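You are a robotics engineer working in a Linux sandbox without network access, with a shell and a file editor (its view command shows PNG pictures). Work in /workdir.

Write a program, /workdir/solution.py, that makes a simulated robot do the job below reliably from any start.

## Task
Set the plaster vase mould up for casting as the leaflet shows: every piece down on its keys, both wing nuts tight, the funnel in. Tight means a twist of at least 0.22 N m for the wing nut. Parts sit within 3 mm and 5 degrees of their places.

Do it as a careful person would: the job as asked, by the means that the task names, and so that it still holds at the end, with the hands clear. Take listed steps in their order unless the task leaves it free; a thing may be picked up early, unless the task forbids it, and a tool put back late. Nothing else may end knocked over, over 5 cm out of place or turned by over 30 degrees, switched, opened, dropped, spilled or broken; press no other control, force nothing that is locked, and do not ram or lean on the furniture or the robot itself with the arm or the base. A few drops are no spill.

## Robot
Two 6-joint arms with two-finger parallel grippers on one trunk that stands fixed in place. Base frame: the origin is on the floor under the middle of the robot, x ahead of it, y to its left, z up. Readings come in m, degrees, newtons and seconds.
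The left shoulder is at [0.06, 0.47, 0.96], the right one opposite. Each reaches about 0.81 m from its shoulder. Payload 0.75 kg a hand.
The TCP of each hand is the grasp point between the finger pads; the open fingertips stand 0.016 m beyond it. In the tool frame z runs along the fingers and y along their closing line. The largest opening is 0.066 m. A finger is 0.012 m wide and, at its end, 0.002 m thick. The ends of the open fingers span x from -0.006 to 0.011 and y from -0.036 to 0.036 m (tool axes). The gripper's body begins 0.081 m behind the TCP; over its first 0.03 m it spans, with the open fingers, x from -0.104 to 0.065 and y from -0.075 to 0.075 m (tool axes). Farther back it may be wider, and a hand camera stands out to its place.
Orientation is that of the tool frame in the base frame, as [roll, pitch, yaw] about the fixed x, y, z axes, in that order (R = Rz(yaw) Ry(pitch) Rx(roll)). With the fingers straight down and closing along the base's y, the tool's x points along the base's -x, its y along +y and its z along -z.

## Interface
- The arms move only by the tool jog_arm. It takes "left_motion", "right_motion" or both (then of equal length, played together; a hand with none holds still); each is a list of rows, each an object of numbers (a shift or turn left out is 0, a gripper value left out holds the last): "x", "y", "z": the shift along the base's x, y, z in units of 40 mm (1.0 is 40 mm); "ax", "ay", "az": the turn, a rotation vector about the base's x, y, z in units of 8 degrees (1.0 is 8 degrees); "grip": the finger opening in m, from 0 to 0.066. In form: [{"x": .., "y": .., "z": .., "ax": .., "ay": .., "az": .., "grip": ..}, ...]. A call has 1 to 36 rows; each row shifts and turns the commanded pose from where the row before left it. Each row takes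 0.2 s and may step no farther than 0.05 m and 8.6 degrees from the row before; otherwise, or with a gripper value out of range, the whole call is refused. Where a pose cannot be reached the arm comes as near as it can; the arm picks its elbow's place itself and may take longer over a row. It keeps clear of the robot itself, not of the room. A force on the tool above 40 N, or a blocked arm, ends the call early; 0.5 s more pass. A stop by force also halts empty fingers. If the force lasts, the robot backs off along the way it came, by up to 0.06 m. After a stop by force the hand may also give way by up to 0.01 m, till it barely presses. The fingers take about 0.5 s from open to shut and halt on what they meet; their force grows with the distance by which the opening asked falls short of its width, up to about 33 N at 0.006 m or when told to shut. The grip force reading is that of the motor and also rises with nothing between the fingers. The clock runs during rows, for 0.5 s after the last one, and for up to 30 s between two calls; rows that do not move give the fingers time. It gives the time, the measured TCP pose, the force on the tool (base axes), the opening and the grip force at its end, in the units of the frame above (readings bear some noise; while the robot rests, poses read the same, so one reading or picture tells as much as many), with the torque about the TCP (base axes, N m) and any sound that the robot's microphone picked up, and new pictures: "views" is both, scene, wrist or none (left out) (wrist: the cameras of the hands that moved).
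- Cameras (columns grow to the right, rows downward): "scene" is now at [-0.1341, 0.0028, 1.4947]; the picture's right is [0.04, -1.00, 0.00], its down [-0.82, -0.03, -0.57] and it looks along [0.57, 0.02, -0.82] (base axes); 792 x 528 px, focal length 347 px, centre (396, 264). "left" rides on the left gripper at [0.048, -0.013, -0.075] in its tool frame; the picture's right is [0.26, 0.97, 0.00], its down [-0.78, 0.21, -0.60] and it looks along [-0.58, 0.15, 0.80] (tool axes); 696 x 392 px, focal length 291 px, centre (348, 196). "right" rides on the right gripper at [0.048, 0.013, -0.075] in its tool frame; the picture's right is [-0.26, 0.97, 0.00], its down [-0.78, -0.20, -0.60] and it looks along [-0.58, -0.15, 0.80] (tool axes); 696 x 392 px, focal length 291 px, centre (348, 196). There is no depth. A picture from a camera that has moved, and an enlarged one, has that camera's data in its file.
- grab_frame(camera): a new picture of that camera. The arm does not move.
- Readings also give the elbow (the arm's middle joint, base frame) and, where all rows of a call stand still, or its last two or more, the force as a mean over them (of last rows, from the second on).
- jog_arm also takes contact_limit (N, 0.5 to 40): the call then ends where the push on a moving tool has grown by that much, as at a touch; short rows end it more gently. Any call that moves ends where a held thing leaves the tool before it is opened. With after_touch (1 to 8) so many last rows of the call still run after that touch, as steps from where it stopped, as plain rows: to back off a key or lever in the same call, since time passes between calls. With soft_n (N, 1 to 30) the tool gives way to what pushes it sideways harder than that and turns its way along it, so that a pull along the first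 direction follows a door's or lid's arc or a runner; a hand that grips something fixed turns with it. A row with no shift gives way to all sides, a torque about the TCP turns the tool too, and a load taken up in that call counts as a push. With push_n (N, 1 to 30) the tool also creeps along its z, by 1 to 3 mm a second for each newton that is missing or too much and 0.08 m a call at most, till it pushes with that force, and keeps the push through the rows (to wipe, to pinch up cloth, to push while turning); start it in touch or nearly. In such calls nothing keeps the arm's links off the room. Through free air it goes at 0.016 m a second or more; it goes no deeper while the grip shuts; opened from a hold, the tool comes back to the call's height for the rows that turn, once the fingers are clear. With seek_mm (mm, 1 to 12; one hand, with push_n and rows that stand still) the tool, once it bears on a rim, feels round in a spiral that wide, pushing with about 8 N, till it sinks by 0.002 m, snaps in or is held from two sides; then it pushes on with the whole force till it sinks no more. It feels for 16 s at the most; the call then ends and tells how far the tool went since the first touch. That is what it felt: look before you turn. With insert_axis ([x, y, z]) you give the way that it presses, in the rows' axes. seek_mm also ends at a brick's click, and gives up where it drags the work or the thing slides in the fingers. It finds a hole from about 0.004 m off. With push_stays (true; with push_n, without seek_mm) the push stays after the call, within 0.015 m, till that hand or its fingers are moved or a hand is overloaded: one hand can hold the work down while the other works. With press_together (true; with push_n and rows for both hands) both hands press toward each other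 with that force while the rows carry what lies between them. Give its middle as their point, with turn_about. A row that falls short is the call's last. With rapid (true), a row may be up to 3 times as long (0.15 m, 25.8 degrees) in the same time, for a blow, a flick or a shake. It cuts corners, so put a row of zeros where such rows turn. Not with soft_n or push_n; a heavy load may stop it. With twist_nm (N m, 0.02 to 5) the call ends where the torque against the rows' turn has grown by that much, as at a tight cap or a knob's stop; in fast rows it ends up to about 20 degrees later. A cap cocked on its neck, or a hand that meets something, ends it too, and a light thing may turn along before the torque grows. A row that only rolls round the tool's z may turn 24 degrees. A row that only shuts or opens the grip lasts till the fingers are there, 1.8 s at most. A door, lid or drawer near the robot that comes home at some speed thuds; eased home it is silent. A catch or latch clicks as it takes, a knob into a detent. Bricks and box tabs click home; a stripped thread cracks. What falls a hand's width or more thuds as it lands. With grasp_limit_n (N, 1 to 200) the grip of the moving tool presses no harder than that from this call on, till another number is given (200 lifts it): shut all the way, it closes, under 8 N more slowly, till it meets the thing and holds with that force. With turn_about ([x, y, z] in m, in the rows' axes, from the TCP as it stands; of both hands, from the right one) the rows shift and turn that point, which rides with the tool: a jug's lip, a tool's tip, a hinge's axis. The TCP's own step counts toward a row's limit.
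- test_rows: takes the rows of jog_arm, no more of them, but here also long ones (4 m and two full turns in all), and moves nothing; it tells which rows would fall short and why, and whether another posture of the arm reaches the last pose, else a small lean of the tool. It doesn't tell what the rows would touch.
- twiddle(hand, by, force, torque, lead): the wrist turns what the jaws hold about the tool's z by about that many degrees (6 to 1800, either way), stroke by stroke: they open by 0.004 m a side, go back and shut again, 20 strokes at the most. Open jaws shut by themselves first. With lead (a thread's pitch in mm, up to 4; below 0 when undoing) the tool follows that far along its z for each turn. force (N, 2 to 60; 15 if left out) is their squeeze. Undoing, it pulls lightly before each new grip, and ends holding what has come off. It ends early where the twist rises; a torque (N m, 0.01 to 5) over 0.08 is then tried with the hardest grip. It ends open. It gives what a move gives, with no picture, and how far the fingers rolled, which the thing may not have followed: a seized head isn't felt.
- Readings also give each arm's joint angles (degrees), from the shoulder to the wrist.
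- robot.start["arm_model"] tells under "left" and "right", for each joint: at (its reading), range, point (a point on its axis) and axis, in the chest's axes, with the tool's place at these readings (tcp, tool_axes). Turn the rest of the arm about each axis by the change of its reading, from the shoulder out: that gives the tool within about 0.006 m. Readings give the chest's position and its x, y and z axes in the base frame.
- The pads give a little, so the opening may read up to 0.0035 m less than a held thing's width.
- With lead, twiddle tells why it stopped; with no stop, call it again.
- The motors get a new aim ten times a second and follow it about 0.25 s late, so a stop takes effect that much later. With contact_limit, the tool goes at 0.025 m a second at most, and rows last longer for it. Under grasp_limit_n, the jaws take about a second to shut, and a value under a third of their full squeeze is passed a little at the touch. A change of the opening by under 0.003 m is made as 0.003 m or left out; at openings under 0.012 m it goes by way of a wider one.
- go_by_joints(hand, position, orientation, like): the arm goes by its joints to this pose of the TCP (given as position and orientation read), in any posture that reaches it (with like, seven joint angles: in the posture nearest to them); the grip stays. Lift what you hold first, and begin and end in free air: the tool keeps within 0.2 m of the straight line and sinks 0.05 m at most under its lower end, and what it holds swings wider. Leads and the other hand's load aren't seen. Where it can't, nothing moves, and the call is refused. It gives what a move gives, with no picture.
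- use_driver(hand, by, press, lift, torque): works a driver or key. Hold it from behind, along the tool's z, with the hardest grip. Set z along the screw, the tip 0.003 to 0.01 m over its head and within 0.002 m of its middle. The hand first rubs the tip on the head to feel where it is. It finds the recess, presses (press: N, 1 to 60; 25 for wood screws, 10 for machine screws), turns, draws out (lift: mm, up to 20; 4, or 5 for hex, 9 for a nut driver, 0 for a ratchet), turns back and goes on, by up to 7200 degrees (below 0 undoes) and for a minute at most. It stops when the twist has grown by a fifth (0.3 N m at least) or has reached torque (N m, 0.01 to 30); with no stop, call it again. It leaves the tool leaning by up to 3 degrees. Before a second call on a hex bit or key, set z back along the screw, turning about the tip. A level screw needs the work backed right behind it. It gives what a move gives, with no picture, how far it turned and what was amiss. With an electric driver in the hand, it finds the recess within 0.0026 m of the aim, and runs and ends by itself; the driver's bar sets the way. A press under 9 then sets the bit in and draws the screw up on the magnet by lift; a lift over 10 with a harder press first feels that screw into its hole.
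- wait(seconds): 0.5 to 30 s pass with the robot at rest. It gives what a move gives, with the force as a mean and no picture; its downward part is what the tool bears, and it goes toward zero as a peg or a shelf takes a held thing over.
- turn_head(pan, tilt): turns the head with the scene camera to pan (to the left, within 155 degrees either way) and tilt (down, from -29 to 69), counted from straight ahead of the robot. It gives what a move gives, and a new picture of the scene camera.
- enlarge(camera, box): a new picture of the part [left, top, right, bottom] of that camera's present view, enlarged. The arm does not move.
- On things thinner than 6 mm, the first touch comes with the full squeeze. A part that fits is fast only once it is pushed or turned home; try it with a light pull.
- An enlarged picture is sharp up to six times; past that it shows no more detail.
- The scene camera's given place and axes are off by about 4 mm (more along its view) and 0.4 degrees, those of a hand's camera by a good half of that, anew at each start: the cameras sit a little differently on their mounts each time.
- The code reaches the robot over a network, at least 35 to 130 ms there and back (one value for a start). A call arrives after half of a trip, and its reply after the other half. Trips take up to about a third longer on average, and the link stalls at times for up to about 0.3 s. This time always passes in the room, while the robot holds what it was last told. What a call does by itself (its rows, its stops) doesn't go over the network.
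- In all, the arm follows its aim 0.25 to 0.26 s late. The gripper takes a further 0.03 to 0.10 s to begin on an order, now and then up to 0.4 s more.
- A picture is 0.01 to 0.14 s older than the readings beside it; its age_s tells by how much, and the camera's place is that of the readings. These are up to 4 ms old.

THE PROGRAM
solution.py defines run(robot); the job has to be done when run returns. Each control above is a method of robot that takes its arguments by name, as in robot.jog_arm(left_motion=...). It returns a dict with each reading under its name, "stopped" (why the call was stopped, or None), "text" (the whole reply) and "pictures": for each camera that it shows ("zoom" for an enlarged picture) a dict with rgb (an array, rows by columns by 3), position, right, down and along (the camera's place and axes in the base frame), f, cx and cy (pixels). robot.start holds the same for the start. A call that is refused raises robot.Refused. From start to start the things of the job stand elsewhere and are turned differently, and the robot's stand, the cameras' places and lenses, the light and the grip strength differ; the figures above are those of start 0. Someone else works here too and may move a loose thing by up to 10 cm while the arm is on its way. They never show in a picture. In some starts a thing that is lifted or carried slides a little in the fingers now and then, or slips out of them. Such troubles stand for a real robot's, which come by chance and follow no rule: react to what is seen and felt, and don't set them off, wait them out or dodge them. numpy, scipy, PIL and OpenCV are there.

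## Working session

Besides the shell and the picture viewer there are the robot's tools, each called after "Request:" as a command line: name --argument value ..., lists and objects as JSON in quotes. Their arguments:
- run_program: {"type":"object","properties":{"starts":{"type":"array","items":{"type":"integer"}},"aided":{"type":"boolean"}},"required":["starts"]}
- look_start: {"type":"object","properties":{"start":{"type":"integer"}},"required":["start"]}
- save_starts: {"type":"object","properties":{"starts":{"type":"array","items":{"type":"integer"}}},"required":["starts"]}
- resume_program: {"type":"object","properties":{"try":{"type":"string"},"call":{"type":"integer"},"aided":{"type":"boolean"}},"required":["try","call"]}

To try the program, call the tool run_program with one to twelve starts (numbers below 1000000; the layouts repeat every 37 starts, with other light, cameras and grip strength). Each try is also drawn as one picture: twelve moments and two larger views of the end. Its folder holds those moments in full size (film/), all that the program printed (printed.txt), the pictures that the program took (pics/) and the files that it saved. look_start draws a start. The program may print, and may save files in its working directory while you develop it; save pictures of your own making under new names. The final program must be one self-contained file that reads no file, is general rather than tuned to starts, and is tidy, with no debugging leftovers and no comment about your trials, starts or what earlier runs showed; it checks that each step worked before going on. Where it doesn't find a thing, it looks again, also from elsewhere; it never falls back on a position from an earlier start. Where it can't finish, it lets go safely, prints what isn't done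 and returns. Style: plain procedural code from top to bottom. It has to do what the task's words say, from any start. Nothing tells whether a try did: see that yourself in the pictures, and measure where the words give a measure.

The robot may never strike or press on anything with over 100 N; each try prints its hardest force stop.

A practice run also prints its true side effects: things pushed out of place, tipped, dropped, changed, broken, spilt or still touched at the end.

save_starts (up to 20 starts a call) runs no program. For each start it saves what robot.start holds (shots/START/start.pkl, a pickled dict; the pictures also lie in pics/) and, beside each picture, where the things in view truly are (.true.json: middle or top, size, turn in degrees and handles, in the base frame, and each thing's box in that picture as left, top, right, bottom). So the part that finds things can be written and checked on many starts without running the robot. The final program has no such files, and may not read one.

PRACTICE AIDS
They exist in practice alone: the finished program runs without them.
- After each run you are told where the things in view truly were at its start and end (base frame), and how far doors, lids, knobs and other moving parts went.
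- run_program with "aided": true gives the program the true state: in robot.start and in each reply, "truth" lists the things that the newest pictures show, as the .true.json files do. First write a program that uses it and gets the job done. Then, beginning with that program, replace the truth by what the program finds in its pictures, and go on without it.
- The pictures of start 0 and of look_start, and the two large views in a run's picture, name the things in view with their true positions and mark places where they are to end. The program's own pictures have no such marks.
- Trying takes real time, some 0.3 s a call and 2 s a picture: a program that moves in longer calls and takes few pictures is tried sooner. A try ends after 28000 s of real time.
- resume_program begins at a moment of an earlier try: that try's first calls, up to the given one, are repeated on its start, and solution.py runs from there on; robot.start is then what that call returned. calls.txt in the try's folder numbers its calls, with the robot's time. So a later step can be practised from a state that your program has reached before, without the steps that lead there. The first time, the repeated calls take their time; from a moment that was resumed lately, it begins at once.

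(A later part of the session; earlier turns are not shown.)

```bash
cd /workdir/dev; cat p5_plan.py
```

```text
# ---------------------------------------------------------------- planning
# A hold is the tool's pose in the frame of the thing it grips; a way is (cost, arm, hold).

SEATS = {"foot": (0, 14), "blue": (28, 32), "pink": (28, 68), "top": (0, 104), "bar": (0, 120),
         "nut": (ROD_X, 132), "funnel": (0, 108)}
GRIPS = {  # the pinch's height, its offsets along the thing, the hand's yaws, and a cost
    "foot": [(11, range(-40, 41, 10), (0, 180), 0)], "top": [(10, range(-40, 41, 10), (0, 180), 0)],
    "blue": [(25, (-10, 0, 10), (0, 180), 0)], "pink": [(25, (-10, 0, 10), (0, 180), 0)],
    "bar": [(8.5, range(-40, 41, 20), (0, 180), 0)], "funnel": [(47, [0], range(0, 360, 30), 0)],
    "nut": [(7.5, [0], (0, 180), 0), (7.5, [0], (20, 200, -20, 160), 1), (14, [0], (90, 270), 1)]}
FERRY_GRIPS = GRIPS | {kind: GRIPS[kind] + [(23, (-21, 21), (90, 270), 4)] for kind in ("blue", "pink")}
FERRY_GRIPS["nut"] = GRIPS["nut"] + [(17, [0], (90, 270), 3)]
FALLEN_GRIPS = {kind: [(18, [0], (0, 180), 0), (18, (-22, 22), (90, 270), 1)] for kind in ("blue", "pink")}
FALLEN_GRIPS["funnel"] = [(47, [0], (0, 180), 0)]
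ROOMY, TIGHT = 0.005, 0.002  # the margins of a plan, and of one for which there is no such room
PINCH = pose((0.0035, 0, 0.013))
FERRY_COST = {"funnel": 3}  # it topples easily
SLIDE_SHARES = [  # how much of its shift and of its turn the base may make in one go, best first
    (1, 1), (1, 0.5), (0.5, 0.5), (1, 0.25), (0.5, 0.25), (0.25, 0.25), (1, 0), (0.5, 0), (0, 0.15)]


def near(one, two, distance):
    return size(one[:3, 3] - two[:3, 3]) < distance


def seat_of(poses, name):
    """Where a part belongs. Of two like parts the left one takes the left seat, if both are free."""
    x, z = SEATS[kind_of(name)]
    if name == "funnel" and on_mould(poses, "top") and on_mould(poses, "bar"):
        return flat(*(poses["top"][:2, 3] + poses["bar"][:2, 3]) / 2, poses["base"][2, 3] + z * MM)
    seats = [poses["base"] @ flat(0, 0, 0, yaw) @ pose((x * MM, 0, z * MM)) for yaw in (0, 180)]
    twins = [poses[other] for other in poses if other != name and kind_of(other) == kind_of(name)]
    for seat, other in (seats, seats[::-1]):
        if near(poses[name], seat, 0.03) or any(near(twin, other, 0.03) for twin in twins):
            return seat
    leftmost = all(poses[name][1, 3] >= twin[1, 3] for twin in twins)
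    return (max if leftmost else min)(seats, key=lambda seat: seat[1, 3])


def foresee(poses, base, name):
    """The poses as they will be when this part's turn comes."""
    poses = poses | {"base": base}
    return poses | {other: seat_of(poses, other) for other in PARTS[:PARTS.index(name)] if other in poses}


def obstacles(poses, floor, skip=None):
    """What a hand has to keep off: points of the things above a floor, the floor, and the leaflet.
    The room under the bar's ends and the funnel's rim can't be reached from above, so it counts as taken;
    the funnel topples at a touch, so it counts as larger than it is."""
    points = np.vstack([carry(raised(T, -drop), FORMS[name]["skin"] * ((1.25, 1.25, 1.1) if name == "funnel" else 1))
                        for name, T in poses.items() if name in FORMS and name != skip
                        for drop in {"bar": (0, 0.04, 0.08), "funnel": (0, 0.025)}.get(name, [0])])
    return SimpleNamespace(points=points[points[:, 2] > floor + 0.003], floor=floor,
                           leaflet=inv(leaflet_frame(poses["board"])))


def loaded(opening, name, hold):
    """The bodies of the gripper and of the thing that it holds, in the tool frame."""
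    hand, thing = gripper(opening), FORMS[name]
    return {"solids": hand["solids"] + [planes @ hold for planes in thing["solids"]],
            "corners": np.vstack([hand["corners"], carry(inv(hold), thing["corners"])])}


def clearance(arm, T, body, room):
    """How far a hand and its forearm keep from the things, the leaflet and the robot's deck,
    and how far from the floor or the board."""
    own, forearm, corners = carry(inv(T), room.points), wrist_of(arm, T), carry(T, body["corners"])
    gaps = [(planes[:, :3] @ own.T + planes[:, 3:]).max(axis=0).min(initial=1) for planes in body["solids"]]
    along = np.clip((room.points - arm.shoulder) @ forearm / (forearm @ forearm), 0, 1)
    gaps.append(np.linalg.norm(room.points - arm.shoulder - np.outer(along, forearm), axis=1).min(initial=1) - 0.04)
    x, y, z = carry(room.leaflet, corners).T
    gaps.append(np.maximum(0.02 + 0.56 * np.maximum(z, 0.08) - x, np.abs(y) - 0.3).min())
    gaps.append(np.maximum(corners[:, 0] - 0.19, corners[:, 2] - 0.84).min())
    above_board = (x < 0) & (x > -FORMS["board"]["dims"][1]) & (np.abs(y) < FORMS["board"]["dims"][0] / 2)
    return min(gaps), (corners[:, 2] - np.maximum(room.floor, BOARD * above_board)).min()


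def width_at(name, hold):
    return float(np.ptp(carry(inv(hold), FORMS[name]["corners"])[:, 1]))


def opening_for(name, hold):
    return min(WIDE, round(width_at(name, hold) + 0.018, 3))


def strain(arm, T, opening, room, margin):
    """The cost of a pose of the tool; infinite if it can't be taken with that margin."""
    spare = min(spare_reach(arm, T), spare_reach(arm, raised(T, 0.03)))
    if spare < 2 * margin - 0.004 or T[2, 2] > 30 * (0.005 - margin) - 0.55:
        return np.inf
    free, height = clearance(arm, T, gripper(opening), room)
    if free < margin or height < margin - 0.0045:
        return np.inf
    angles = posture(arm, T)
    if (np.any(np.abs(angles - arm.limits.mean(axis=1)) > np.ptp(arm.limits, axis=1) / 2 - 2000 * margin)
            or angles[4] < 3000 * margin):
        return np.inf
    return (max(0, 0.02 - spare) / 0.005 + max(0, 0.014 - free) / 0.003 + max(0, 0.006 - free) / 0.001
            + (angles[5] / 150) ** 4)


def workable(poses, name, T, ways, margin=ROOMY):
    """Those of the ways that can be taken with the thing at T, with their strain added, best first."""
    room = obstacles(poses | {name: T}, floor_of(name, T), name if name != "base" else None)
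    rated = [(cost + strain(arm, T @ hold, opening_for(name, hold), room, margin), arm, hold)
             for cost, arm, hold in ways]
    return sorted((way for way in rated if way[0] < np.inf), key=lambda way: way[0])


def all_ways(arms, name, grips=GRIPS, most_lean=40):
    """The ways to grip a part; those that have failed before cost more."""
    ways = []
    for height, offsets, yaws, cost in grips[kind_of(name)]:
        for x, yaw, lean, arm in itertools.product(offsets, yaws, range(-most_lean, most_lean + 1, 10), arms):
            hold = flat(0, 0, height * MM, yaw) @ upright((x * MM, 0, 0), 0, lean) @ inv(PINCH)
            failures = sum(part == name and np.allclose(hold, other) for part, other in arm.shunned)
            ways.append((cost + (lean / 20) ** 2 + (x / 25) ** 2 + failures, arm, hold))
    return ways


def mould_in_view(arm, poses, seat, tool):
    """How many edge samples of the mould a hand's camera shows past the fingers, as they hold a nut over its seat."""
    key = tuple((inv(seat) @ tool)[:3].round(2).flat)
    if key not in arm.outlooks:
        names, forms = [name for name in ["base"] + PARTS[:7] if name in poses], FORMS | {"hand": gripper(0.017)}
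        scene = {name: poses[name] for name in names} | {"hand": raised(tool, 0.02)}
        arm.outlooks[key] = sum(len(visible_edges(arm.view, scene, name, forms)[0]) for name in names)
    return arm.outlooks[key]


def seating_plans(arms, poses, name, margin=ROOMY):
    """All (way, seat) by which the part could be set on its seat, whatever its present place.
    A nut is set on by the hand's camera alone, so that has to show enough of the mould."""
    step, ways = 30 if kind_of(name) == "nut" else max(FORMS[name]["period"], 60), all_ways(arms, name)
    seats = [seat_of(poses, name) @ flat(0, 0, 0, yaw) for yaw in range(0, 360, step)]
    plans = []
    for seat in seats:
        for cost, arm, hold in workable(poses, name, seat, ways, margin):
            blind = 0.0
            if kind_of(name) == "nut":
                blind = max(0.0, 1 - mould_in_view(arm, poses, seats[0], seat @ hold) / 600)
            if blind < 0.58 or margin == TIGHT:
                plans.append(((cost + 6 * blind ** 2, arm, hold), seat))
    return plans


def best_plan(poses, name, T, plans, margin=ROOMY):
    """The cheapest of the (way, goal) plans by which the part can be picked up at T, or None."""
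    best = {}
    for way, goal in sorted(plans, key=lambda plan: -plan[0][0]):
        best[way[1].name, id(way[2])] = way, goal
    ways = workable(poses, name, T, [way for way, _ in best.values()], margin)
    return (ways[0], best[ways[0][1].name, id(ways[0][2])][1]) if ways else None


def on_board(poses, name, T):
    """How far the thing's corners keep inside the board's edges."""
    corners = carry(inv(poses["board"]) @ T, FORMS[name]["corners"])
    return (FORMS["board"]["dims"][:2] / 2 - np.abs(corners[:, :2])).min()


def ring_place(poses):
    return tuple(carry(poses["board"], (0.2, 0, 0))[:2] / MM), (30, 30), 0


def lane(poses, target):
    """The footprints that the base sweeps on its way to the target."""
    shift, turn = gap(target, poses["base"])
    return [footprint("base", nudged(poses["base"], share * shift, share * turn), 0.012)
            for share in np.linspace(0, 1, 5)]


def in_lane(name, T, places):
    return any(overlap(footprint(name, T), place) for place in places)


def free_spots(poses, name):
    """(Cost, pose) of the spots on the board where a part has room."""
    taken = [footprint(other, T) for other, T in poses.items() if other in FORMS and other not in (name, "board")]
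    taken.append(ring_place(poses))
    spots, yaws = [], range(0, 360, 90 if name == "funnel" else 45)
    for x, y, yaw in itertools.product(np.arange(-0.36, 0.37, 0.02), np.arange(-0.14, 0.15, 0.02), yaws):
        T = poses["board"] @ flat(x, y, BOARD - TABLE, yaw)
        inside = on_board(poses, name, T)
        if inside > 0.005 and not near(T, poses[name], 0.02):
            crowded = [any(overlap(footprint(name, T, margin), place) for place in taken) for margin in (0.012, 0.03)]
            if not crowded[0]:
                cost = 0.2 * size(T[:3, 3] - poses[name][:3, 3]) + 0.04 * crowded[1] + 0.02 * (inside < 0.015)
                spots.append((cost, T))
    return spots


def ferry_plan(arms, poses, name, ways, target, places):
    """A (way, goal) that takes a part to a free spot, off the given places, from which it can be seated
    with the base at its target; or else to one from which the other hand can take it on."""
    future = foresee(poses, target, name)
    plans, spots = seating_plans(arms, future, name), free_spots(poses, name)
    setters = [arm for arm in arms if any(way[1] is arm for way, _ in plans)]
    takers = [arm for arm in setters if not any(way[1] is arm for way in ways)]
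    for direct in (True, False):
        hands, found = setters if direct else takers, []
        ranked = [(cost + max(0.54, min(size(T[:2, 3] - arm.shoulder[:2]) for arm in hands)), T) for cost, T in spots
                  if hands and min(size(T[:2, 3] - way[1].shoulder[:2]) for way in ways) < 0.68
                  and not (direct and in_lane(name, T, places))]
        for rank, T in sorted(ranked, key=lambda spot: spot[0])[:500]:
            onward = workable(poses, name, T, ways[:24])
            then = onward and (best_plan(future, name, T, plans) if direct
                               else workable(poses, name, T, all_ways(takers, name)))
            if then:
                found.append((rank + 0.02 * (onward[0][0] + then[0][0]), onward[0], T))
            if len(found) == 24:
                break
        if found:
            return min(found, key=lambda plan: plan[0])[1:]
    return None


def righting_plan(arms, poses, name):
    """A (part, way, goal) that stands a fallen part on a free spot, or else lays it so that it can be stood up next."""
    ways = all_ways(arms, name, FALLEN_GRIPS, 180)
    firsts, lasts = workable(poses, name, poses[name], ways), [way for way in ways if way[2][2, 2] < -0.6]
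    spots = sorted(free_spots(poses, name), key=lambda spot: spot[0])
    for rest in [UPRIGHT] + lying(name):
        fitting, plans = [way for way in firsts if (rest @ way[2])[2, 2] < -0.55], []
        for _, spot in spots[:1200] if fitting else []:
            onward = workable(poses, name, spot @ rest, fitting)
            then = onward and (onward if rest is UPRIGHT else workable(poses, name, spot @ rest, lasts))
            if then:
                plans.append((onward[0][0] + then[0][0], name, onward[0], spot @ rest))
            if len(plans) == 24:
                break
        if plans:
            return min(plans, key=lambda plan: plan[0])[1:]
    return None


def clearing_plan(arms, poses, name, target, margin):
    """A (part, way, goal) that ferries this part, or else a neighbour that is in the hand's way."""
    loose = [part for part in PARTS if part in poses and (part == name or not on_mould(poses, part))]
    for part in sorted(loose, key=lambda part: size(poses[part][:3, 3] - poses[name][:3, 3]))[:4]:
        places, without = lane(poses, target), {other: T for other, T in poses.items() if other != part}
        if part != name:
            places.append(footprint(name, poses[name], 0.08))
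            before, after = (workable(scene, name, poses[name], all_ways(arms, name, FERRY_GRIPS, 50), margin)
                             for scene in (poses, without))
            if len(after) == len(before):
                continue
        ways = workable(poses, part, poses[part], all_ways(arms, part, FERRY_GRIPS, 50), margin)
        plan = ways and ferry_plan(arms, poses, part, ways, target, places)
        if plan:
            return part, *plan
    return None


def hooks(arms, poses, name):
    """For a top that lies too far off for any hold: the ways to set shut fingers into its hole, best first."""
    T = poses[name]
    if name != "top" or min(size(T[:2, 3] - arm.shoulder[:2]) for arm in arms) < 0.59:
        return []
    ways = [((lean / 20) ** 2, arm, upright((0, 0, 0.012), yaw, lean) @ inv(PINCH))
            for arm, yaw, lean in itertools.product(arms, range(0, 360, 20), range(-35, 36, 5))]
    return workable(poses, name, T, ways)


def base_margin(arms, poses, T):
    """The reach to spare, with the fingers straight down, over the rods of a base at T; and, leaning a little,
    over the seats of the halves."""
    halves = [poses[name][1, 3] for name in PARTS[1:5] if name in poses] or [0.0]
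    setter = arms[0] if np.mean(halves) >= 0 else arms[1]
    rods = [max(spare_reach(arm, upright(point, 0)) for arm in arms) - 0.014
            for point in carry(T, box((-ROD_X, ROD_X), [0], [165]) * MM)]
    seats = [spare_reach(setter, upright(point, 0)) + 0.025 for point in carry(T, box((-28, 28), [0], [130]) * MM)]
    return min(rods + seats)


def seating_cost(arms, poses, target, name):
    """What it costs to seat a part from where it is, with the base at a target; None if it can't be done."""
    future = foresee(poses, target, name)
    plan = best_plan(future, name, poses[name], seating_plans(arms, future, name))
    return plan and plan[0][0]


def base_target(arms, poses):
    """The place on the board where the arms can work on the base and least has to be ferried for it."""
    now, options, parts = poses["base"], [], [name for name in PARTS if name in poses]
    for x, y, turn in itertools.product(np.arange(0.28, 0.5, 0.01), np.arange(-0.14, 0.15, 0.01), range(-90, 91, 10)):
        T = flat(x, y, BOARD, yaw_of(now) + turn)
        inside = on_board(poses, "base", T)
        if inside > -0.03:
            cost = 400 * max(0, 0.012 - base_margin(arms, poses, T)) + 200 * max(0, 0.003 - inside)
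            options.append((cost + 5 * size(T[:3, 3] - now[:3, 3]) + abs(turn) / 30, T))
    rated, shortlist = [], []
    for cost, T in sorted(options, key=lambda option: option[0])[:400]:
        places = lane(poses, T)
        blockers = [name for name in parts if in_lane(name, poses[name], places)]
        cost += 100 * any(overlap(ring_place(poses), place) for place in places)
        rated.append((cost + sum(FERRY_COST.get(name, 1) for name in blockers), T, blockers))
    for cost, T, blockers in sorted(rated, key=lambda option: option[0]):
        if len(shortlist) < 5 and not any(near(T, other, 0.025) and size(gap(T, other)[1]) < 15
                                          for _, other in shortlist):
            costs = {name: seating_cost(arms, poses, T, name) for name in parts if name not in blockers}
            cost += sum(1.5 * FERRY_COST.get(name, 1) if c is None else 0.15 * c for name, c in costs.items())
            shortlist.append((cost, T))
    return min(shortlist, key=lambda option: option[0])[1]


def rod_plan(arms, poses, target):
    """A way for each arm to grip a rod, and a goal toward the target that both can draw the base to."""
    shift, turn = gap(target, poses["base"])
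    for along, about in SLIDE_SHARES:
        goal, pairs = nudged(poses["base"], along * shift, about * turn), []
        if max(size(along * shift) / 0.008, size(about * turn) / 4) < 1:
            continue
        if along != about and any(in_lane(name, poses[name], lane(poses, goal)) for name in PARTS if name in poses):
            continue
        for end in (1, -1):
            choices = []
            for arm in arms:
                holds = [upright((end * arm.side * ROD_X * MM, 0, 0.07), yaw, lean) @ pose((-0.003, 0, -0.004))
                         for yaw in range(0, 360, 15) for lean in (35, 45, 55)]
                ways = [(5 * hold[2, 2] + 5, arm, hold) for hold in holds]
                choices.append(workable(poses, "base", goal, workable(poses, "base", poses["base"], ways)))
            pairs += [(left, right) for left, right in itertools.product(*choices)
                      if all(size(carry(left[2] - right[2], -back * Z)) > 0.2 for back in (0.1, 0.2))]
        if pairs:
            return min(pairs, key=lambda pair: pair[0][0] + pair[1][0]), goal
    return None


def to_clear(arms, poses, target):
    """The parts that lie in the base's way, and the others that could not be seated from where they are."""
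    parts, places = [name for name in PARTS if name in poses], lane(poses, target)
    blockers = [name for name in parts if target is not poses["base"] and in_lane(name, poses[name], places)]
    others = [name for name in parts if name not in blockers]
    return blockers, (name for name in others if seating_cost(arms, poses, target, name) is None)
```

```bash
cd /workdir/dev; cat p0_head.py p1_shapes.py
```

```text
"""Sets the plaster vase mould up for casting: foot, halves, top, bar, wing nuts, funnel."""
import contextlib
import functools
import itertools
from types import SimpleNamespace

import cv2
import numpy as np
from scipy.optimize import lsq_linear
from scipy.spatial import ConvexHull
from scipy.spatial.transform import Rotation

MM = 0.001
X, Y, Z = np.eye(3)
np.set_printoptions(precision=4, suppress=True, linewidth=170)  # DBG
DBG = []  # DBG
SHOWN = [0]  # DBG
def show(view, poses, names, forms, tag, second=None):  # DBG
    ims = []  # DBG
    for v in (view, second) if second else (view,):  # DBG
        im = v["rgb"].clip(0, 255).astype("uint8")[..., ::-1].copy()  # DBG
        for n in names:  # DBG
            for p in visible_edges(v, poses, n, forms)[1]: cv2.circle(im, tuple((p * 16).astype(int).tolist()), 10, (0, 0, 255), -1, cv2.LINE_AA, 4)  # DBG
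        ims.append(cv2.copyMakeBorder(im, 0, 528 - im.shape[0], 0, 0, cv2.BORDER_CONSTANT) if second else im)  # DBG
    SHOWN[0] += 1; cv2.imwrite(f"o{SHOWN[0]:03d}_{tag}.jpg", np.hstack(ims)); dbg(f"      [o{SHOWN[0]:03d}]")  # DBG
def dbg(*a): DBG.append(' '.join(str(x) for x in a)); open('dbg.txt', 'a').write(DBG[-1] + '\n')  # DBG


# ---------------------------------------------------------------- poses

def pose(at=(0, 0, 0), turn=(0, 0, 0)):
    """A 4 x 4 pose from a position and a rotation vector in degrees."""
    T = np.eye(4)
    T[:3, :3] = cv2.Rodrigues(np.radians(np.array(turn, float)))[0]
    T[:3, 3] = at
    return T


def flat(x, y, z, yaw=0.0):
    return pose((x, y, z), (0, 0, yaw))


def inv(T):
    back = np.eye(4)
    back[:3, :3] = T[:3, :3].T
    back[:3, 3] = -T[:3, :3].T @ T[:3, 3]
    return back


def carry(T, points):
    return np.asarray(points) @ T[:3, :3].T + T[:3, 3]


def size(v):
    return float(np.linalg.norm(v))


def yaw_of(T):
    return float(np.degrees(np.arctan2(T[1, 0], T[0, 0])))


def tilt_of(T):
    return float(np.degrees(np.arccos(np.clip(T[2, 2], -1, 1))))


def toppled(T):
    return tilt_of(T) > 45


def wrap(angle, period=360.0):
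    return (angle + period / 2) % period - period / 2


def gap(goal, now):
    """Shift (m) and turn (degrees), in the outer axes, that take one pose to another."""
    turn = Rotation.from_matrix(goal[:3, :3] @ now[:3, :3].T).as_rotvec(degrees=True)
    return goal[:3, 3] - now[:3, 3], turn


def nudged(T, shift=(0, 0, 0), turn=(0, 0, 0)):
    """The pose shifted, and turned about its own origin, in the outer axes."""
    new = pose(T[:3, 3] + shift, turn)
    new[:3, :3] = new[:3, :3] @ T[:3, :3]
    return new


def raised(T, height):
    return nudged(T, (0, 0, height))


# ---------------------------------------------------------------- shapes (drawn in mm)
# An edge sample is a row: point, tangent, the normals of its two faces, 1 if it is a hollow edge.

def line(a, b, face1, face2, step=2.0):
    a, b = np.array(a, float), np.array(b, float)
    count = max(2, round(size(b - a) / step))
    points = a + np.outer((np.arange(count) + 0.5) / count, b - a)
    rest = np.r_[(b - a) / size(b - a), face1, face2, 0]
    return np.c_[points * MM, np.tile(rest, (count, 1))]


def arc(x, y, z, radius, face=1, wall=1, slope=0.0, hollow=0, span=360, step=2.0):
    """A level circle between a flat face (up or down) and a wall (outward or inward)."""
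    count = max(8, round(np.radians(span) * radius / step))
    a = np.radians(span) * ((np.arange(count) + 0.5) / count - 0.5)
    c, s, o = np.cos(a), np.sin(a), np.zeros(count)
    return np.c_[(x + radius * c) * MM, (y + radius * s) * MM, o + z * MM, -s, c, o,
                 o, o, o + face, wall * c, wall * s, o + slope, o + hollow]


def block(length, width, height, notch=(0, 0)):
    """Edges of a block; notch gives the radii of a cavity in its -x face, below and above."""
    a, b, edges = length / 2, width / 2, []
    for z, face, radius in ((0, -Z, notch[0]), (height, Z, notch[1])):
        edges.append(line((a, -b, z), (a, b, z), face, X))
        for s in (-1, 1):
            edges.append(line((-a, s * b, z), (a, s * b, z), face, s * Y))
            edges.append(line((-a, s * radius, z), (-a, s * b, z), face, -X))
    for sx, sy in itertools.product((-1, 1), repeat=2):
        edges.append(line((sx * a, sy * b, 0), (sx * a, sy * b, height), sx * X, sy * Y))
    return edges


def box(xs, ys, zs):
    return np.array(list(itertools.product(xs, ys, zs)), float)


def drum(x, y, z0, r0, z1, r1):
    a = np.radians(np.arange(0, 360, 45))
    return np.vstack([np.c_[x + r * np.cos(a), y + r * np.sin(a), 0 * a + z]
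                      for z, r in ((z0, r0), (z1, r1))])


def solid(corners):
    """The planes of the convex body round these corners."""
    planes = ConvexHull(np.array(corners, float) * MM).equations
    return planes[np.unique(planes.round(6), axis=0, return_index=True)[1]]


def shape(dims, edges, solids, cones=(), keys=(), period=180, tint=(0, 0, 0)):
    """cones are x, y, z0, r0, z1, r1; keys stand on the top face; period is the symmetry."""
    edges, cones, top = list(edges), list(cones), dims[2]
    for x, y in keys:
        edges += [arc(x, y, top + KEY_HEIGHT, KEY_TIP, slope=0.37),
                  arc(x, y, top, KEY_ROOT, slope=0.37, hollow=1)]
        cones.append((x, y, top, KEY_ROOT, top + KEY_HEIGHT, KEY_TIP))
    edges = np.vstack(edges)
    face = box(*(np.linspace(-0.4, 0.4, int(d / 12) + 2) * d for d in dims[:2]), [top]) * MM
    walls = [drum(x, y, z, r, z, r)[:8:2] * MM for x, y, z0, r0, z1, r1 in cones
             for z, r in np.linspace((z0, r0), (z1, r1), int((z1 - z0) / 6) + 2)]
    return {"dims": np.array(dims) * MM, "edges": edges, "period": period, "tint": np.array(tint),
            "cones": np.array(cones, float).reshape(-1, 6) * MM, "solids": [solid(s) for s in solids],
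            "corners": np.vstack(solids) * MM, "face": face, "skin": np.vstack([edges[::3, :3], face] + walls)}


def slab(dims, extra=(), notch=(0, 0), solids=(), **more):
    body = box((-dims[0] / 2, dims[0] / 2), (-dims[1] / 2, dims[1] / 2), (0, dims[2]))
    return shape(dims, block(*dims, notch) + list(extra), [body] + list(solids), **more)


def half(notch, keys, sockets, tint):
    holes = [arc(-28, 0, 36, notch[1], wall=-1, span=180), arc(-28, 0, 0, notch[0], face=-1, wall=-1, span=180)]
    holes += [arc(x, y, 0, SOCKET, face=-1, wall=-1) for x, y in sockets]
    return slab((56, 56, 36), holes, notch, keys=keys, period=360, tint=tint)


def wing_nut():
    edges = [arc(0, 0, HUB_TOP, 8.55, step=0.8), arc(0, 0, HUB_TOP, 4.4, wall=-1, step=0.5),
             arc(0, 0, 0, 9, face=-1, step=1.2)]
    solids = [drum(0, 0, 0, 8.8, HUB_TOP - 0.3, 8.8)]
    for s in (-1, 1):
        rim = [np.array([s * r, 0, z])
               for r, z in ((9, 2.3), (14, 3), (20, 14), (19, 19.9), (14, 19.9), (8.8, 11.4))]
        faces = [s * np.cross(b - a, Y) / size(b - a) * -1 for a, b in zip(rim, rim[1:])]
        for k, face in enumerate(faces):
            edges += [line(rim[k] + 1.9 * side, rim[k + 1] + 1.9 * side, face, side, 1.0)
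                      for side in (Y, -Y)]
            if k:
                edges.append(line(rim[k] - 1.6 * Y, rim[k] + 1.6 * Y, faces[k - 1], face, 1.0))
        solids.append([p + 1.9 * side for p in rim for side in (Y, -Y)])
    return shape((40, 18, 20), edges, solids, [(0, 0, 0.5, 9, HUB_TOP - 0.5, 9)])


def funnel():
    edges = [arc(0, 0, 52, 25, step=1.5), arc(0, 0, 52, 23, wall=-1, slope=0.6, step=1.5),
             arc(0, 0, 0, 7.2, face=-1, slope=-0.6, step=1.0), arc(0, 0, SPOUT, 13.3, face=-1, slope=-0.6)]
    return shape((50, 50, 52), edges,
                 [np.vstack([drum(0, 0, SPOUT, 13.3, 42, 25), drum(0, 0, 43, 25, 51.7, 25)]),
                  drum(0, 0, 3, 8.5, SPOUT, 8.5)],
                 [(0, 0, 3, 8.55, SPOUT, 8.55), (0, 0, SPOUT, 13.3, 42, 25), (0, 0, 42, 25, 52, 25)],
                 period=1, tint=(-1, 2, -1))


@functools.lru_cache
def gripper(opening):
    """The fingers' edges, and the bodies of fingers, rail, wrist and cameras, in the tool frame."""
    edges, solids = [], []
    for s in (-1, 1):
        mirror, out = np.array([1, s, 1]), np.array([0, opening / MM / 2, 0])
        a, b, c, d, e = ((np.array(p) + out) * mirror for p in FINGER_EDGES)
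        edges += [line(a, (b[0], a[1], a[2]), -s * Y, Z, 0.5), line(a, c, -s * Y, -X), line(d, e, s * Y, X)]
        solids.append((np.vstack([box((-2, 10), (-0.5, 4), [16.5]), box((-27, 25), (5, 30), [-45]),
                                  box((-30, 30), (7, 32), [-68])]) + out) * mirror)
    solids += [box((-26, 26), (-77, 77), (-108, -78)), box((-40, 35), (-30, 30), (-230, -95)),
               box((44, 65), (-23, 23), (-97, -73)),
               np.vstack([box([-104], (-23, 23), [-94]), box([-60], (-23, 23), [-112]),
                          box((-115, -40), (-23, 23), [-135]), box([-115], (-23, 23), [-115])])]
    return shape((0, 0, 0), edges, solids)


KEY_ROOT, KEY_TIP, KEY_HEIGHT, SOCKET = 5.45, 3.55, 5.6, 6.2
ROD_X, ROD_TOP, HUB_TOP, SPOUT = 76, 148, 10.9, 24
FINGER_EDGES = [(-0.6, -0.6, 15), (7.5, -0.6, 15), (-13.9, 3.1, -22), (8.7, 2.8, 15), (16.4, 17.9, -22)]
SHAPES = {
    "base": shape((200, 110, 14),
                  block(199.8, 109.3, 13.7) + [arc(x, 0, ROD_TOP, 3.05, slope=1, step=0.7) for x in (-ROD_X, ROD_X)],
                  [box((-99.9, 99.9), (-54.6, 54.6), (0, 13.7))]
                  + [drum(x, 0, 14, 3.7, ROD_TOP - 1, 3.7) for x in (-ROD_X, ROD_X)],
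                  cones=[(x, 0, low, r, high, r) for x in (-ROD_X, ROD_X)
                         for low, high, r in ((16, 116, 3.7), (120, ROD_TOP - 2, 3.95))],
                  keys=[(-40, 0), (40, 0)]),
    "foot": slab((112, 56, 18), keys=itertools.product((-45, 45), (-17, 17))),
    "blue": half((12, 19.8), [(3, -18), (3, 18)], [(17, -17), (17, 17)], (-1, 0, 1)),
    "pink": half((20, 9.4), [(17, -9.5), (17, 9.5)], [(3, -18), (3, 18)], (2, -1, -1)),
    "top": slab((112, 56, 16), [arc(0, 0, 16, 9.5, wall=-1, step=1)], tint=(1, 1, -2)),
    "bar": slab((184, 36, 12), [arc(x, 0, 12, r, wall=-1, step=1)
                                for x, r in ((-ROD_X, 4.9), (0, 9.5), (ROD_X, 4.9))]),
    "nut": wing_nut(),
    "funnel": funnel(),
    "board": slab((800, 320, 10), [arc(200, 0, 26, 15, step=1), arc(200, 0, 26, 8, wall=-1, step=1)],
                  solids=[drum(200, 0, 10, 15, 25.7, 15)], cones=[(200, 0, 10, 15, 26, 15)], period=360),
}

PARTS = ["foot", "blue1", "blue2", "pink1", "pink2", "top", "bar", "nut1", "nut2", "funnel"]
FORMS = {name: SHAPES[name.rstrip("12")] for name in PARTS + ["base", "board"]}
TABLE, BOARD = 0.75, 0.76
```

```bash
cd /workdir/dev; cat p6_look.py
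```

```text
# ---------------------------------------------------------------- looking

HAND_SLACK, KNOWN = (8, 8, 5, 5, 5, 5), (2, 2, 0.3, 0.2, 0.2, 1)
KEYED, PERCHED, THREADED = (2, 2, 0.05, 0.05, 0.05, 2), (2, 2, 1, 2, 2, 3), (0.5, 0.5, 3, 1, 1, 10)
HAND_REACH, ASTRAY = (8, 8, 6, 4, 4, 4), (12, 12, 12, 8, 8, 12)
FINE = (1.5, 1.0, 0.6, 0.4, 0.25)
def keep_sight(job, kind, arm, *args):  # DBG
    import pickle  # DBG
    if hasattr(job.robot, "calls"): pickle.dump((kind, job.poses, arm, args), open(f"s{SHOWN[0] + 1:03d}_{job.robot.calls}.pkl", "wb"))  # DBG


def scene_view(job, points):
    """An enlarged picture of these points from the head."""
    pixels = project(job.whole, job.poses["head"], points)[0]
    middle, span = (pixels.min(axis=0) + pixels.max(axis=0)) / 2, np.ptp(pixels, axis=0)
    frame = np.array(job.whole["rgb"].shape[1::-1])
    reach = frame / 2 * np.clip((span / frame).max(), 1 / 6, 1)
    middle = np.clip(middle, reach, frame - reach)
    reply = job.robot.enlarge(camera="scene", box=np.r_[middle - reach, middle + reach].astype(int).tolist())
    return make_view(reply["pictures"]["zoom"], "head", np.eye(4))


def wrist_picture(job, arm):
    picture = job.robot.grab_frame(camera=arm.name)["pictures"][arm.name]
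    arm.read = camera_pose(picture) @ inv(arm.told_mount)
    arm.angles = solve_joints(arm, arm.read, arm.angles, False)
    return picture


def mean_share(support):
    shares, counts = np.array(support).reshape(-1, 2).T
    return float(shares @ counts / (counts.sum() + 10))


def borne_out(links, support, mover):
    """The share of edges that the pictures bear out, in those links that change as the mover moves."""
    views = {}
    for (view, name), entry in zip(links, support):
        if (view["rig"] == mover) != (name == mover):
            views.setdefault(id(view), []).append(entry)
    counts = [sum(count for _, count in entries) for entries in views.values()]
    return mean_share([(np.dot(*np.transpose(entries)) / max(count, 1), min(count, 200))
                       for entries, count in zip(views.values(), counts)])


def lock_on(links, poses, forms, free, mover, reach, sure=1.0, spreads=(1.8, 1.1, 0.7, 0.45)):
    """Fits from where the mover is thought to be and, unless that gives a sure share, from the places within
    its reach that the views suggest. Gives the best share of edges borne out, and the poses that go with it."""
    def fitted(start):
        trial = poses | {mover: start}
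        return borne_out(links, fit(links, trial, forms, free, spreads), mover), trial

    results = [fitted(poses[mover])]
    if results[0][0] < sure:
        results += map(fitted, likely_places(links, poses, forms, mover, reach))
    return max(results, key=lambda result: result[0])


def lock_thing(view, poses, forms, name, slack, reach, sure=0.85):
    """Locks on to one thing in a view, trying a nut at all its turns; gives the share and the thing's pose."""
    results = []
    for yaw in (0, 30, -30, 60, -60, 90) if kind_of(name) == "nut" else [0]:
        guess = poses[name] @ flat(0, 0, 0, yaw)
        share, trial = lock_on([(view, name)], poses | {name: guess}, forms, {name: (guess, slack)}, name, reach, sure)
        results.append((share, trial[name]))
        if share > sure:
            break
    return max(results, key=lambda result: result[0])


def find_mount(job, arm):
    """Finds where a hand's camera really sits, from the fingers' edges at two openings."""
    poses, forms, links = {"camera": arm.told_mount}, {}, []
    for opening in (0.025, WIDE):
        set_grip(job, [arm], opening)
        poses[opening], forms[opening] = np.eye(4), gripper(arm.width) | {"solids": []}
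        links.insert(0, (make_view(wrist_picture(job, arm), "camera", np.eye(4)), opening))
    free = {"camera": (arm.told_mount, (2.5, 2.5, 2.5, 0.2, 0.2, 0.2))}
    share, poses = lock_on(links, poses, forms, free, "camera", (3, 3, 2, 0.2, 0.2, 0.2), 1, (1.5, 1.0, 0.6, 0.35, 0.2))
    dbg("mount", arm.name, round(share, 2), *((g * k).round(2) for g, k in zip(gap(poses["camera"], arm.told_mount), (1000, 1))))  # DBG
    show(links[0][0], poses, [WIDE], forms, "mount")  # DBG
    arm.mount = poses["camera"] if share > 0.5 else arm.told_mount


def holding(arm):
    return bool(arm.held) and arm.width > max(0.004, width_at(arm.held, arm.hold) - 0.014)


def check_hold(arm, picture):
    """Finds how the held thing sits in the fingers, as it may have slid, swung or spun; tells whether it is there."""
    name = arm.held
    links, forms = [(make_view(picture, "hand", arm.mount), name)], {"hand": gripper(arm.width), name: FORMS[name]}
    spins = (0, 11, -11, 22, -22) if kind_of(name) == "nut" else [0]
    results = []
    for swing, spin in itertools.product((0, 20, -20), spins):
        guess = PINCH @ pose(turn=(0, swing, 0)) @ inv(arm.hold @ PINCH) @ flat(0, 0, 0, spin)
        results.append(lock_on(links, {"hand": np.eye(4), name: guess}, forms, {name: (guess, (4, 1, 4, 1.5, 6, 1.5))},
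                               name, (6, 0.7, 6, 1, 8, 1), 0.85, (1.5, 0.9, 0.5, 0.3)))
        if max(share for share, _ in results) > (0.7 if spin == spins[-1] else 0.84):
            break
    share, poses = max(results, key=lambda result: result[0])
    dbg("   hold", round(share, 2), *((g * k).round(1) for g, k in zip(gap(poses[name], inv(arm.hold)), (1000, 1))))  # DBG
    if share > 0.45:
        arm.hold = inv(poses[name])
    return share > 0.45


def neighbours(job, T):
    return [name for name in FORMS if name in job.poses and (name == "board" or near(job.poses[name], T, 0.25))]


def mould_anchors(job):
    return ["base"] + [name for name in PARTS if name in job.done]


def take_error(arm, tool, share, telling):
    """Keeps how far the tool truly is from where it reads, if the pictures leave no doubt."""
    error = gap(tool, arm.read)
    dbg("   sight", round(share, 2), (error[0] / MM).round(1), error[1].round(1), "off", ((error[0] - arm.error[0]) / MM).round(1), (error[1] - arm.error[1]).round(1), "L" * int(telling))  # DBG
    sound = share > 0.6 and size(error[0]) < 0.035 and size(error[1]) < 14
    if sound:
        arm.error = error
        if telling:
            learn_error(arm)
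    return sound


def take_pose(job, name, T):
    """Keeps a thing's pose as seen; that corrects a nut's count of turns, as it may have slipped in the fingers."""
    if on_rod(job.poses, name):
        job.turned[name] += wrap(yaw_of(job.poses[name]) - yaw_of(T), 180)
    job.poses[name] = T


def sight_thing(job, arm, name, again):
    """Finds where the empty hand truly is, and the thing that it is to grip; tells whether it could."""
    keep_sight(job, "thing", arm, name, again)  # DBG
    view = make_view(wrist_picture(job, arm), "hand", arm.mount)
    poses, forms = job.poses | {"hand": true_pose(arm)}, FORMS | {"hand": gripper(arm.width)}
    mounted = on_mould(poses, name)
    others = mould_anchors(job) if mounted else neighbours(job, poses["hand"])
    names = [name] + [other for other in others if other != name]
    links, free = [(view, other) for other in names], {"hand": (poses["hand"], HAND_SLACK)}
    _, poses = lock_on(links, poses, forms, free, "hand", HAND_REACH, 0.8 if again else 1)
    slack = THREADED if on_rod(poses, name) else KEYED if name in job.done else PERCHED if mounted else LEVEL
    share, poses[name] = lock_thing(view, poses, forms, name, slack, slack)
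    if not again:
        poses[name] = or_tipped(view, poses, forms, name, share)[1]
    free |= {other: (poses[other], KNOWN if other != name else slack) for other in names}
    support = fit(links, poses, forms, free, FINE)
    dbg("   thing", *((g * k).round(1) for g, k in zip(gap(poses[name], job.poses[name]), (1000, 1))), ' '.join(f"{n}:{s:.2f}/{c}" for (v, n), (s, c) in zip(links, support) if c))  # DBG
    show(view, poses, names, forms, "sight")  # DBG
    share = mean_share(support[:1] if again or support[0][1] > 40 else support)
    jumped = again and not mounted and size(gap(poses[name], job.poses[name])[1]) > 7
    if jumped or not take_error(arm, poses["hand"], share, not again and mean_share(support) > 0.75):
        return False
    take_pose(job, name, poses[name])
    return True


def sight_load(job, arm, anchors, again):
    """Finds where the hand and its load truly are, against the anchors if there are any; tells whether it could."""
    keep_sight(job, "load", arm, anchors, again)  # DBG
    picture, name = wrist_picture(job, arm), arm.held
    if not (holding(arm) and check_hold(arm, picture)):
        return False
    fingers = [planes @ inv(arm.hold) for planes in gripper(arm.width)["solids"]]
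    forms = FORMS | {name: FORMS[name] | {"solids": FORMS[name]["solids"] + fingers}}
    poses = job.poses | {name: true_pose(arm) @ inv(arm.hold)}
    view = make_view(picture, name, arm.hold @ arm.mount)
    head = scene_view(job, np.vstack([corners_of(other, poses[other]) for other in anchors[:1] + [name]]))
    others = [other for other in neighbours(job, poses[name]) if other not in anchors + [name]]
    main = [(head, name)] + list(itertools.product((view, head), anchors))
    links = main + [(view, other) for other in others]
    free = {name: (poses[name], HAND_SLACK)}
    if anchors:
        free["head"] = poses["head"], (1.5, 1.5, 1.5, 0.1, 0.1, 0.1)
    _, poses = lock_on(links, poses, forms, free, name, HAND_REACH, 0.8 if again else 1)
    support = fit(links, poses, forms, free | {other: (poses[other], KNOWN) for other in others}, FINE)
    dbg("   load", ' '.join(f"{'H' if v is head else ''}{n}:{s:.2f}/{c}" for (v, n), (s, c) in zip(links, support) if c and (v is view or n == name)))  # DBG
    show(view, poses, anchors + others + [name], forms, "sight", head)  # DBG
    share = borne_out(links, support, name)
    return take_error(arm, poses[name] @ arm.hold, share, not again and share > 0.75)


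def is_seated(poses, name):
    if name not in poses:
        return False
    off = inv(seat_of(poses, name)) @ poses[name]
    yaw = wrap(yaw_of(off), 1 if kind_of(name) == "nut" else FORMS[name]["period"])
    return size(off[:2, 3]) < 0.003 and -0.004 < off[2, 3] < 0.0025 and tilt_of(off) < 3 and abs(yaw) < 3


def on_rod(poses, name):
    """Whether this is a nut that has gone down over its rod."""
    if kind_of(name) != "nut" or name not in poses:
        return False
    off = poses[name][:3, 3] - seat_of(poses, name)[:3, 3]
    return size(off[:2]) < 0.005 and -0.005 < off[2] < 0.013


def check_mould(job):
    """Measures the parts on the base in a close picture; forgets those that aren't there."""
    view, poses = scene_view(job, corners_of("base", job.poses["base"])), dict(job.poses)
    firm = [name for name in PARTS if name in job.done and kind_of(name) != "nut"]
    links, free = [(view, name) for name in ["base"] + firm], {"head": (poses["head"], (4, 4, 4, 0.4, 0.4, 0.4))}
    fit(links, poses, FORMS, free)
    support = fit(links, poses, FORMS, free | {name: (poses[name], KEYED) for name in firm}, FINE)
    firm = [name for name, (share, count) in zip(firm, support[1:]) if share > 0.5 or count < 20]
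    dbg("  firm", ' '.join(f"{n}:{s:.2f}{(gap(poses[n], seat_of(poses, n))[0][:2] / MM).round(1)}" for (_, n), (s, c) in list(zip(links, support))[1:] if s < 0.7 or n in ("top", "bar")))  # DBG
    for name in [name for name in PARTS if on_mould(poses, name)]:
        if name not in firm:
            slack = THREADED if on_rod(poses, name) else PERCHED
            results = [lock_thing(view, poses, FORMS, name, slack, np.maximum(slack, 3))]
            for drop in (0, 0.015, 0.03) if results[0][0] < 0.7 else []:
                lower = poses | {name: raised(poses[name], -drop)}
                results.append(lock_thing(view, lower, FORMS, name, ASTRAY, ASTRAY))
            share, poses[name] = max(results, key=lambda result: result[0] + 0.12 * (result is results[0]))
            level = seat_of(poses, name)[2, 3]
            if kind_of(name) == "nut" and not on_rod(poses, name) and -0.015 < poses[name][2, 3] - level < 0.004:
                poses[name] = resting_at(level, view, poses, name)
            dbg("  mould", name, round(share, 2), len(results), *((g * k).round(1) for g, k in zip(gap(poses[name], seat_of(poses, name)), (1000, 1))))  # DBG
            if share < 0.5:
                del poses[name], job.poses[name]
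            if not on_rod(poses, name):
                job.done, job.tight = job.done - {name}, job.tight - {name}
        if name in poses:
            take_pose(job, name, poses[name])
    show(view, poses, ["base"] + [name for name in PARTS if on_mould(poses, name)], FORMS, "mould")  # DBG


def level_head(poses, views):
    """Refines the height and tilt of the head's camera, by the known things on the table."""
    names = [name for name in poses if name in FORMS]
    free = {name: (poses[name], (10, 10, 0.1, 0.05, 0.05, 6)) for name in names}
    free["head"] = poses["head"], (3, 3, 8, 0.4, 0.4, 0.2)
    links = list(itertools.product(views, names))
    trials = [poses | {"head": raised(poses["head"], height)} for height in (0, -0.008, 0.008)]
    poses.update(max(trials, key=lambda trial: mean_share(fit(links, trial, FORMS, free, (2.5,) + FINE))))


def survey(job):
    """Finds all things anew with the head's camera, first where they were, then anywhere; gives the missing ones."""
    poses, first, missing = job.poses, "base" not in job.poses, ["base"]
    tiles = {y: scene_view(job, box((0.25, 0.72), (y - 0.25, y + 0.25), [BOARD])) for y in (0.28, 0, -0.28)}
    looks, parts = [(tile, (0.48, y)) for y, tile in tiles.items()], sorted(PARTS, key=lambda n: -FORMS[n]["dims"][1])
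    for name in [name for name in ["base"] + parts if name in poses and not on_mould(poses, name)]:
        share, T = check_guess(tiles[min(tiles, key=lambda y: abs(y - poses[name][1, 3]))], poses, name, poses[name])
        if share is None or share > enough(name, T):
            poses.update(placed(poses, name, T))
            missing = [other for other in missing if other != name]
        elif name != "base":
            del poses[name]
        if share is not None and share <= enough(name, T): dbg("  gone", name, round(share, 2))  # DBG
    missing = find_missing(poses, missing, looks)
    if not missing and any(on_mould(poses, name) for name in PARTS):
        check_mould(job)
    missing += find_missing(poses, [name for name in parts if name not in poses], looks)
    if first:
        level_head(poses, tiles.values())
        missing = find_missing(poses, missing, looks)
    return missing


def search_by_hand(job, arm, missing):
    """Looks for the missing things with a hand's camera, from where it is; gives those that it doesn't find."""
    view = make_view(wrist_picture(job, arm), "hand", arm.mount)
    poses, forms = job.poses | {"hand": true_pose(arm)}, FORMS | {"hand": gripper(arm.width)}
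    links = [(view, name) for name in FORMS if name in poses and name not in missing]
    free = {"hand": (poses["hand"], HAND_SLACK)}
    share, poses = lock_on(links, poses, forms, free, "hand", HAND_REACH, 1, (4, 2.5, 1.5, 1))
    show(view, poses, [name for _, name in links], forms, "search")  # DBG
    if take_error(arm, poses["hand"], share, False):
        camera = poses["hand"] @ arm.mount
        middle = camera[:2, 3] + camera[:2, 2] * (BOARD - camera[2, 3]) / camera[2, 2]
        missing = find_missing(poses, missing, [(view, middle)])
        job.poses.update({name: poses[name] for name in FORMS if name in poses})
    return missing
```

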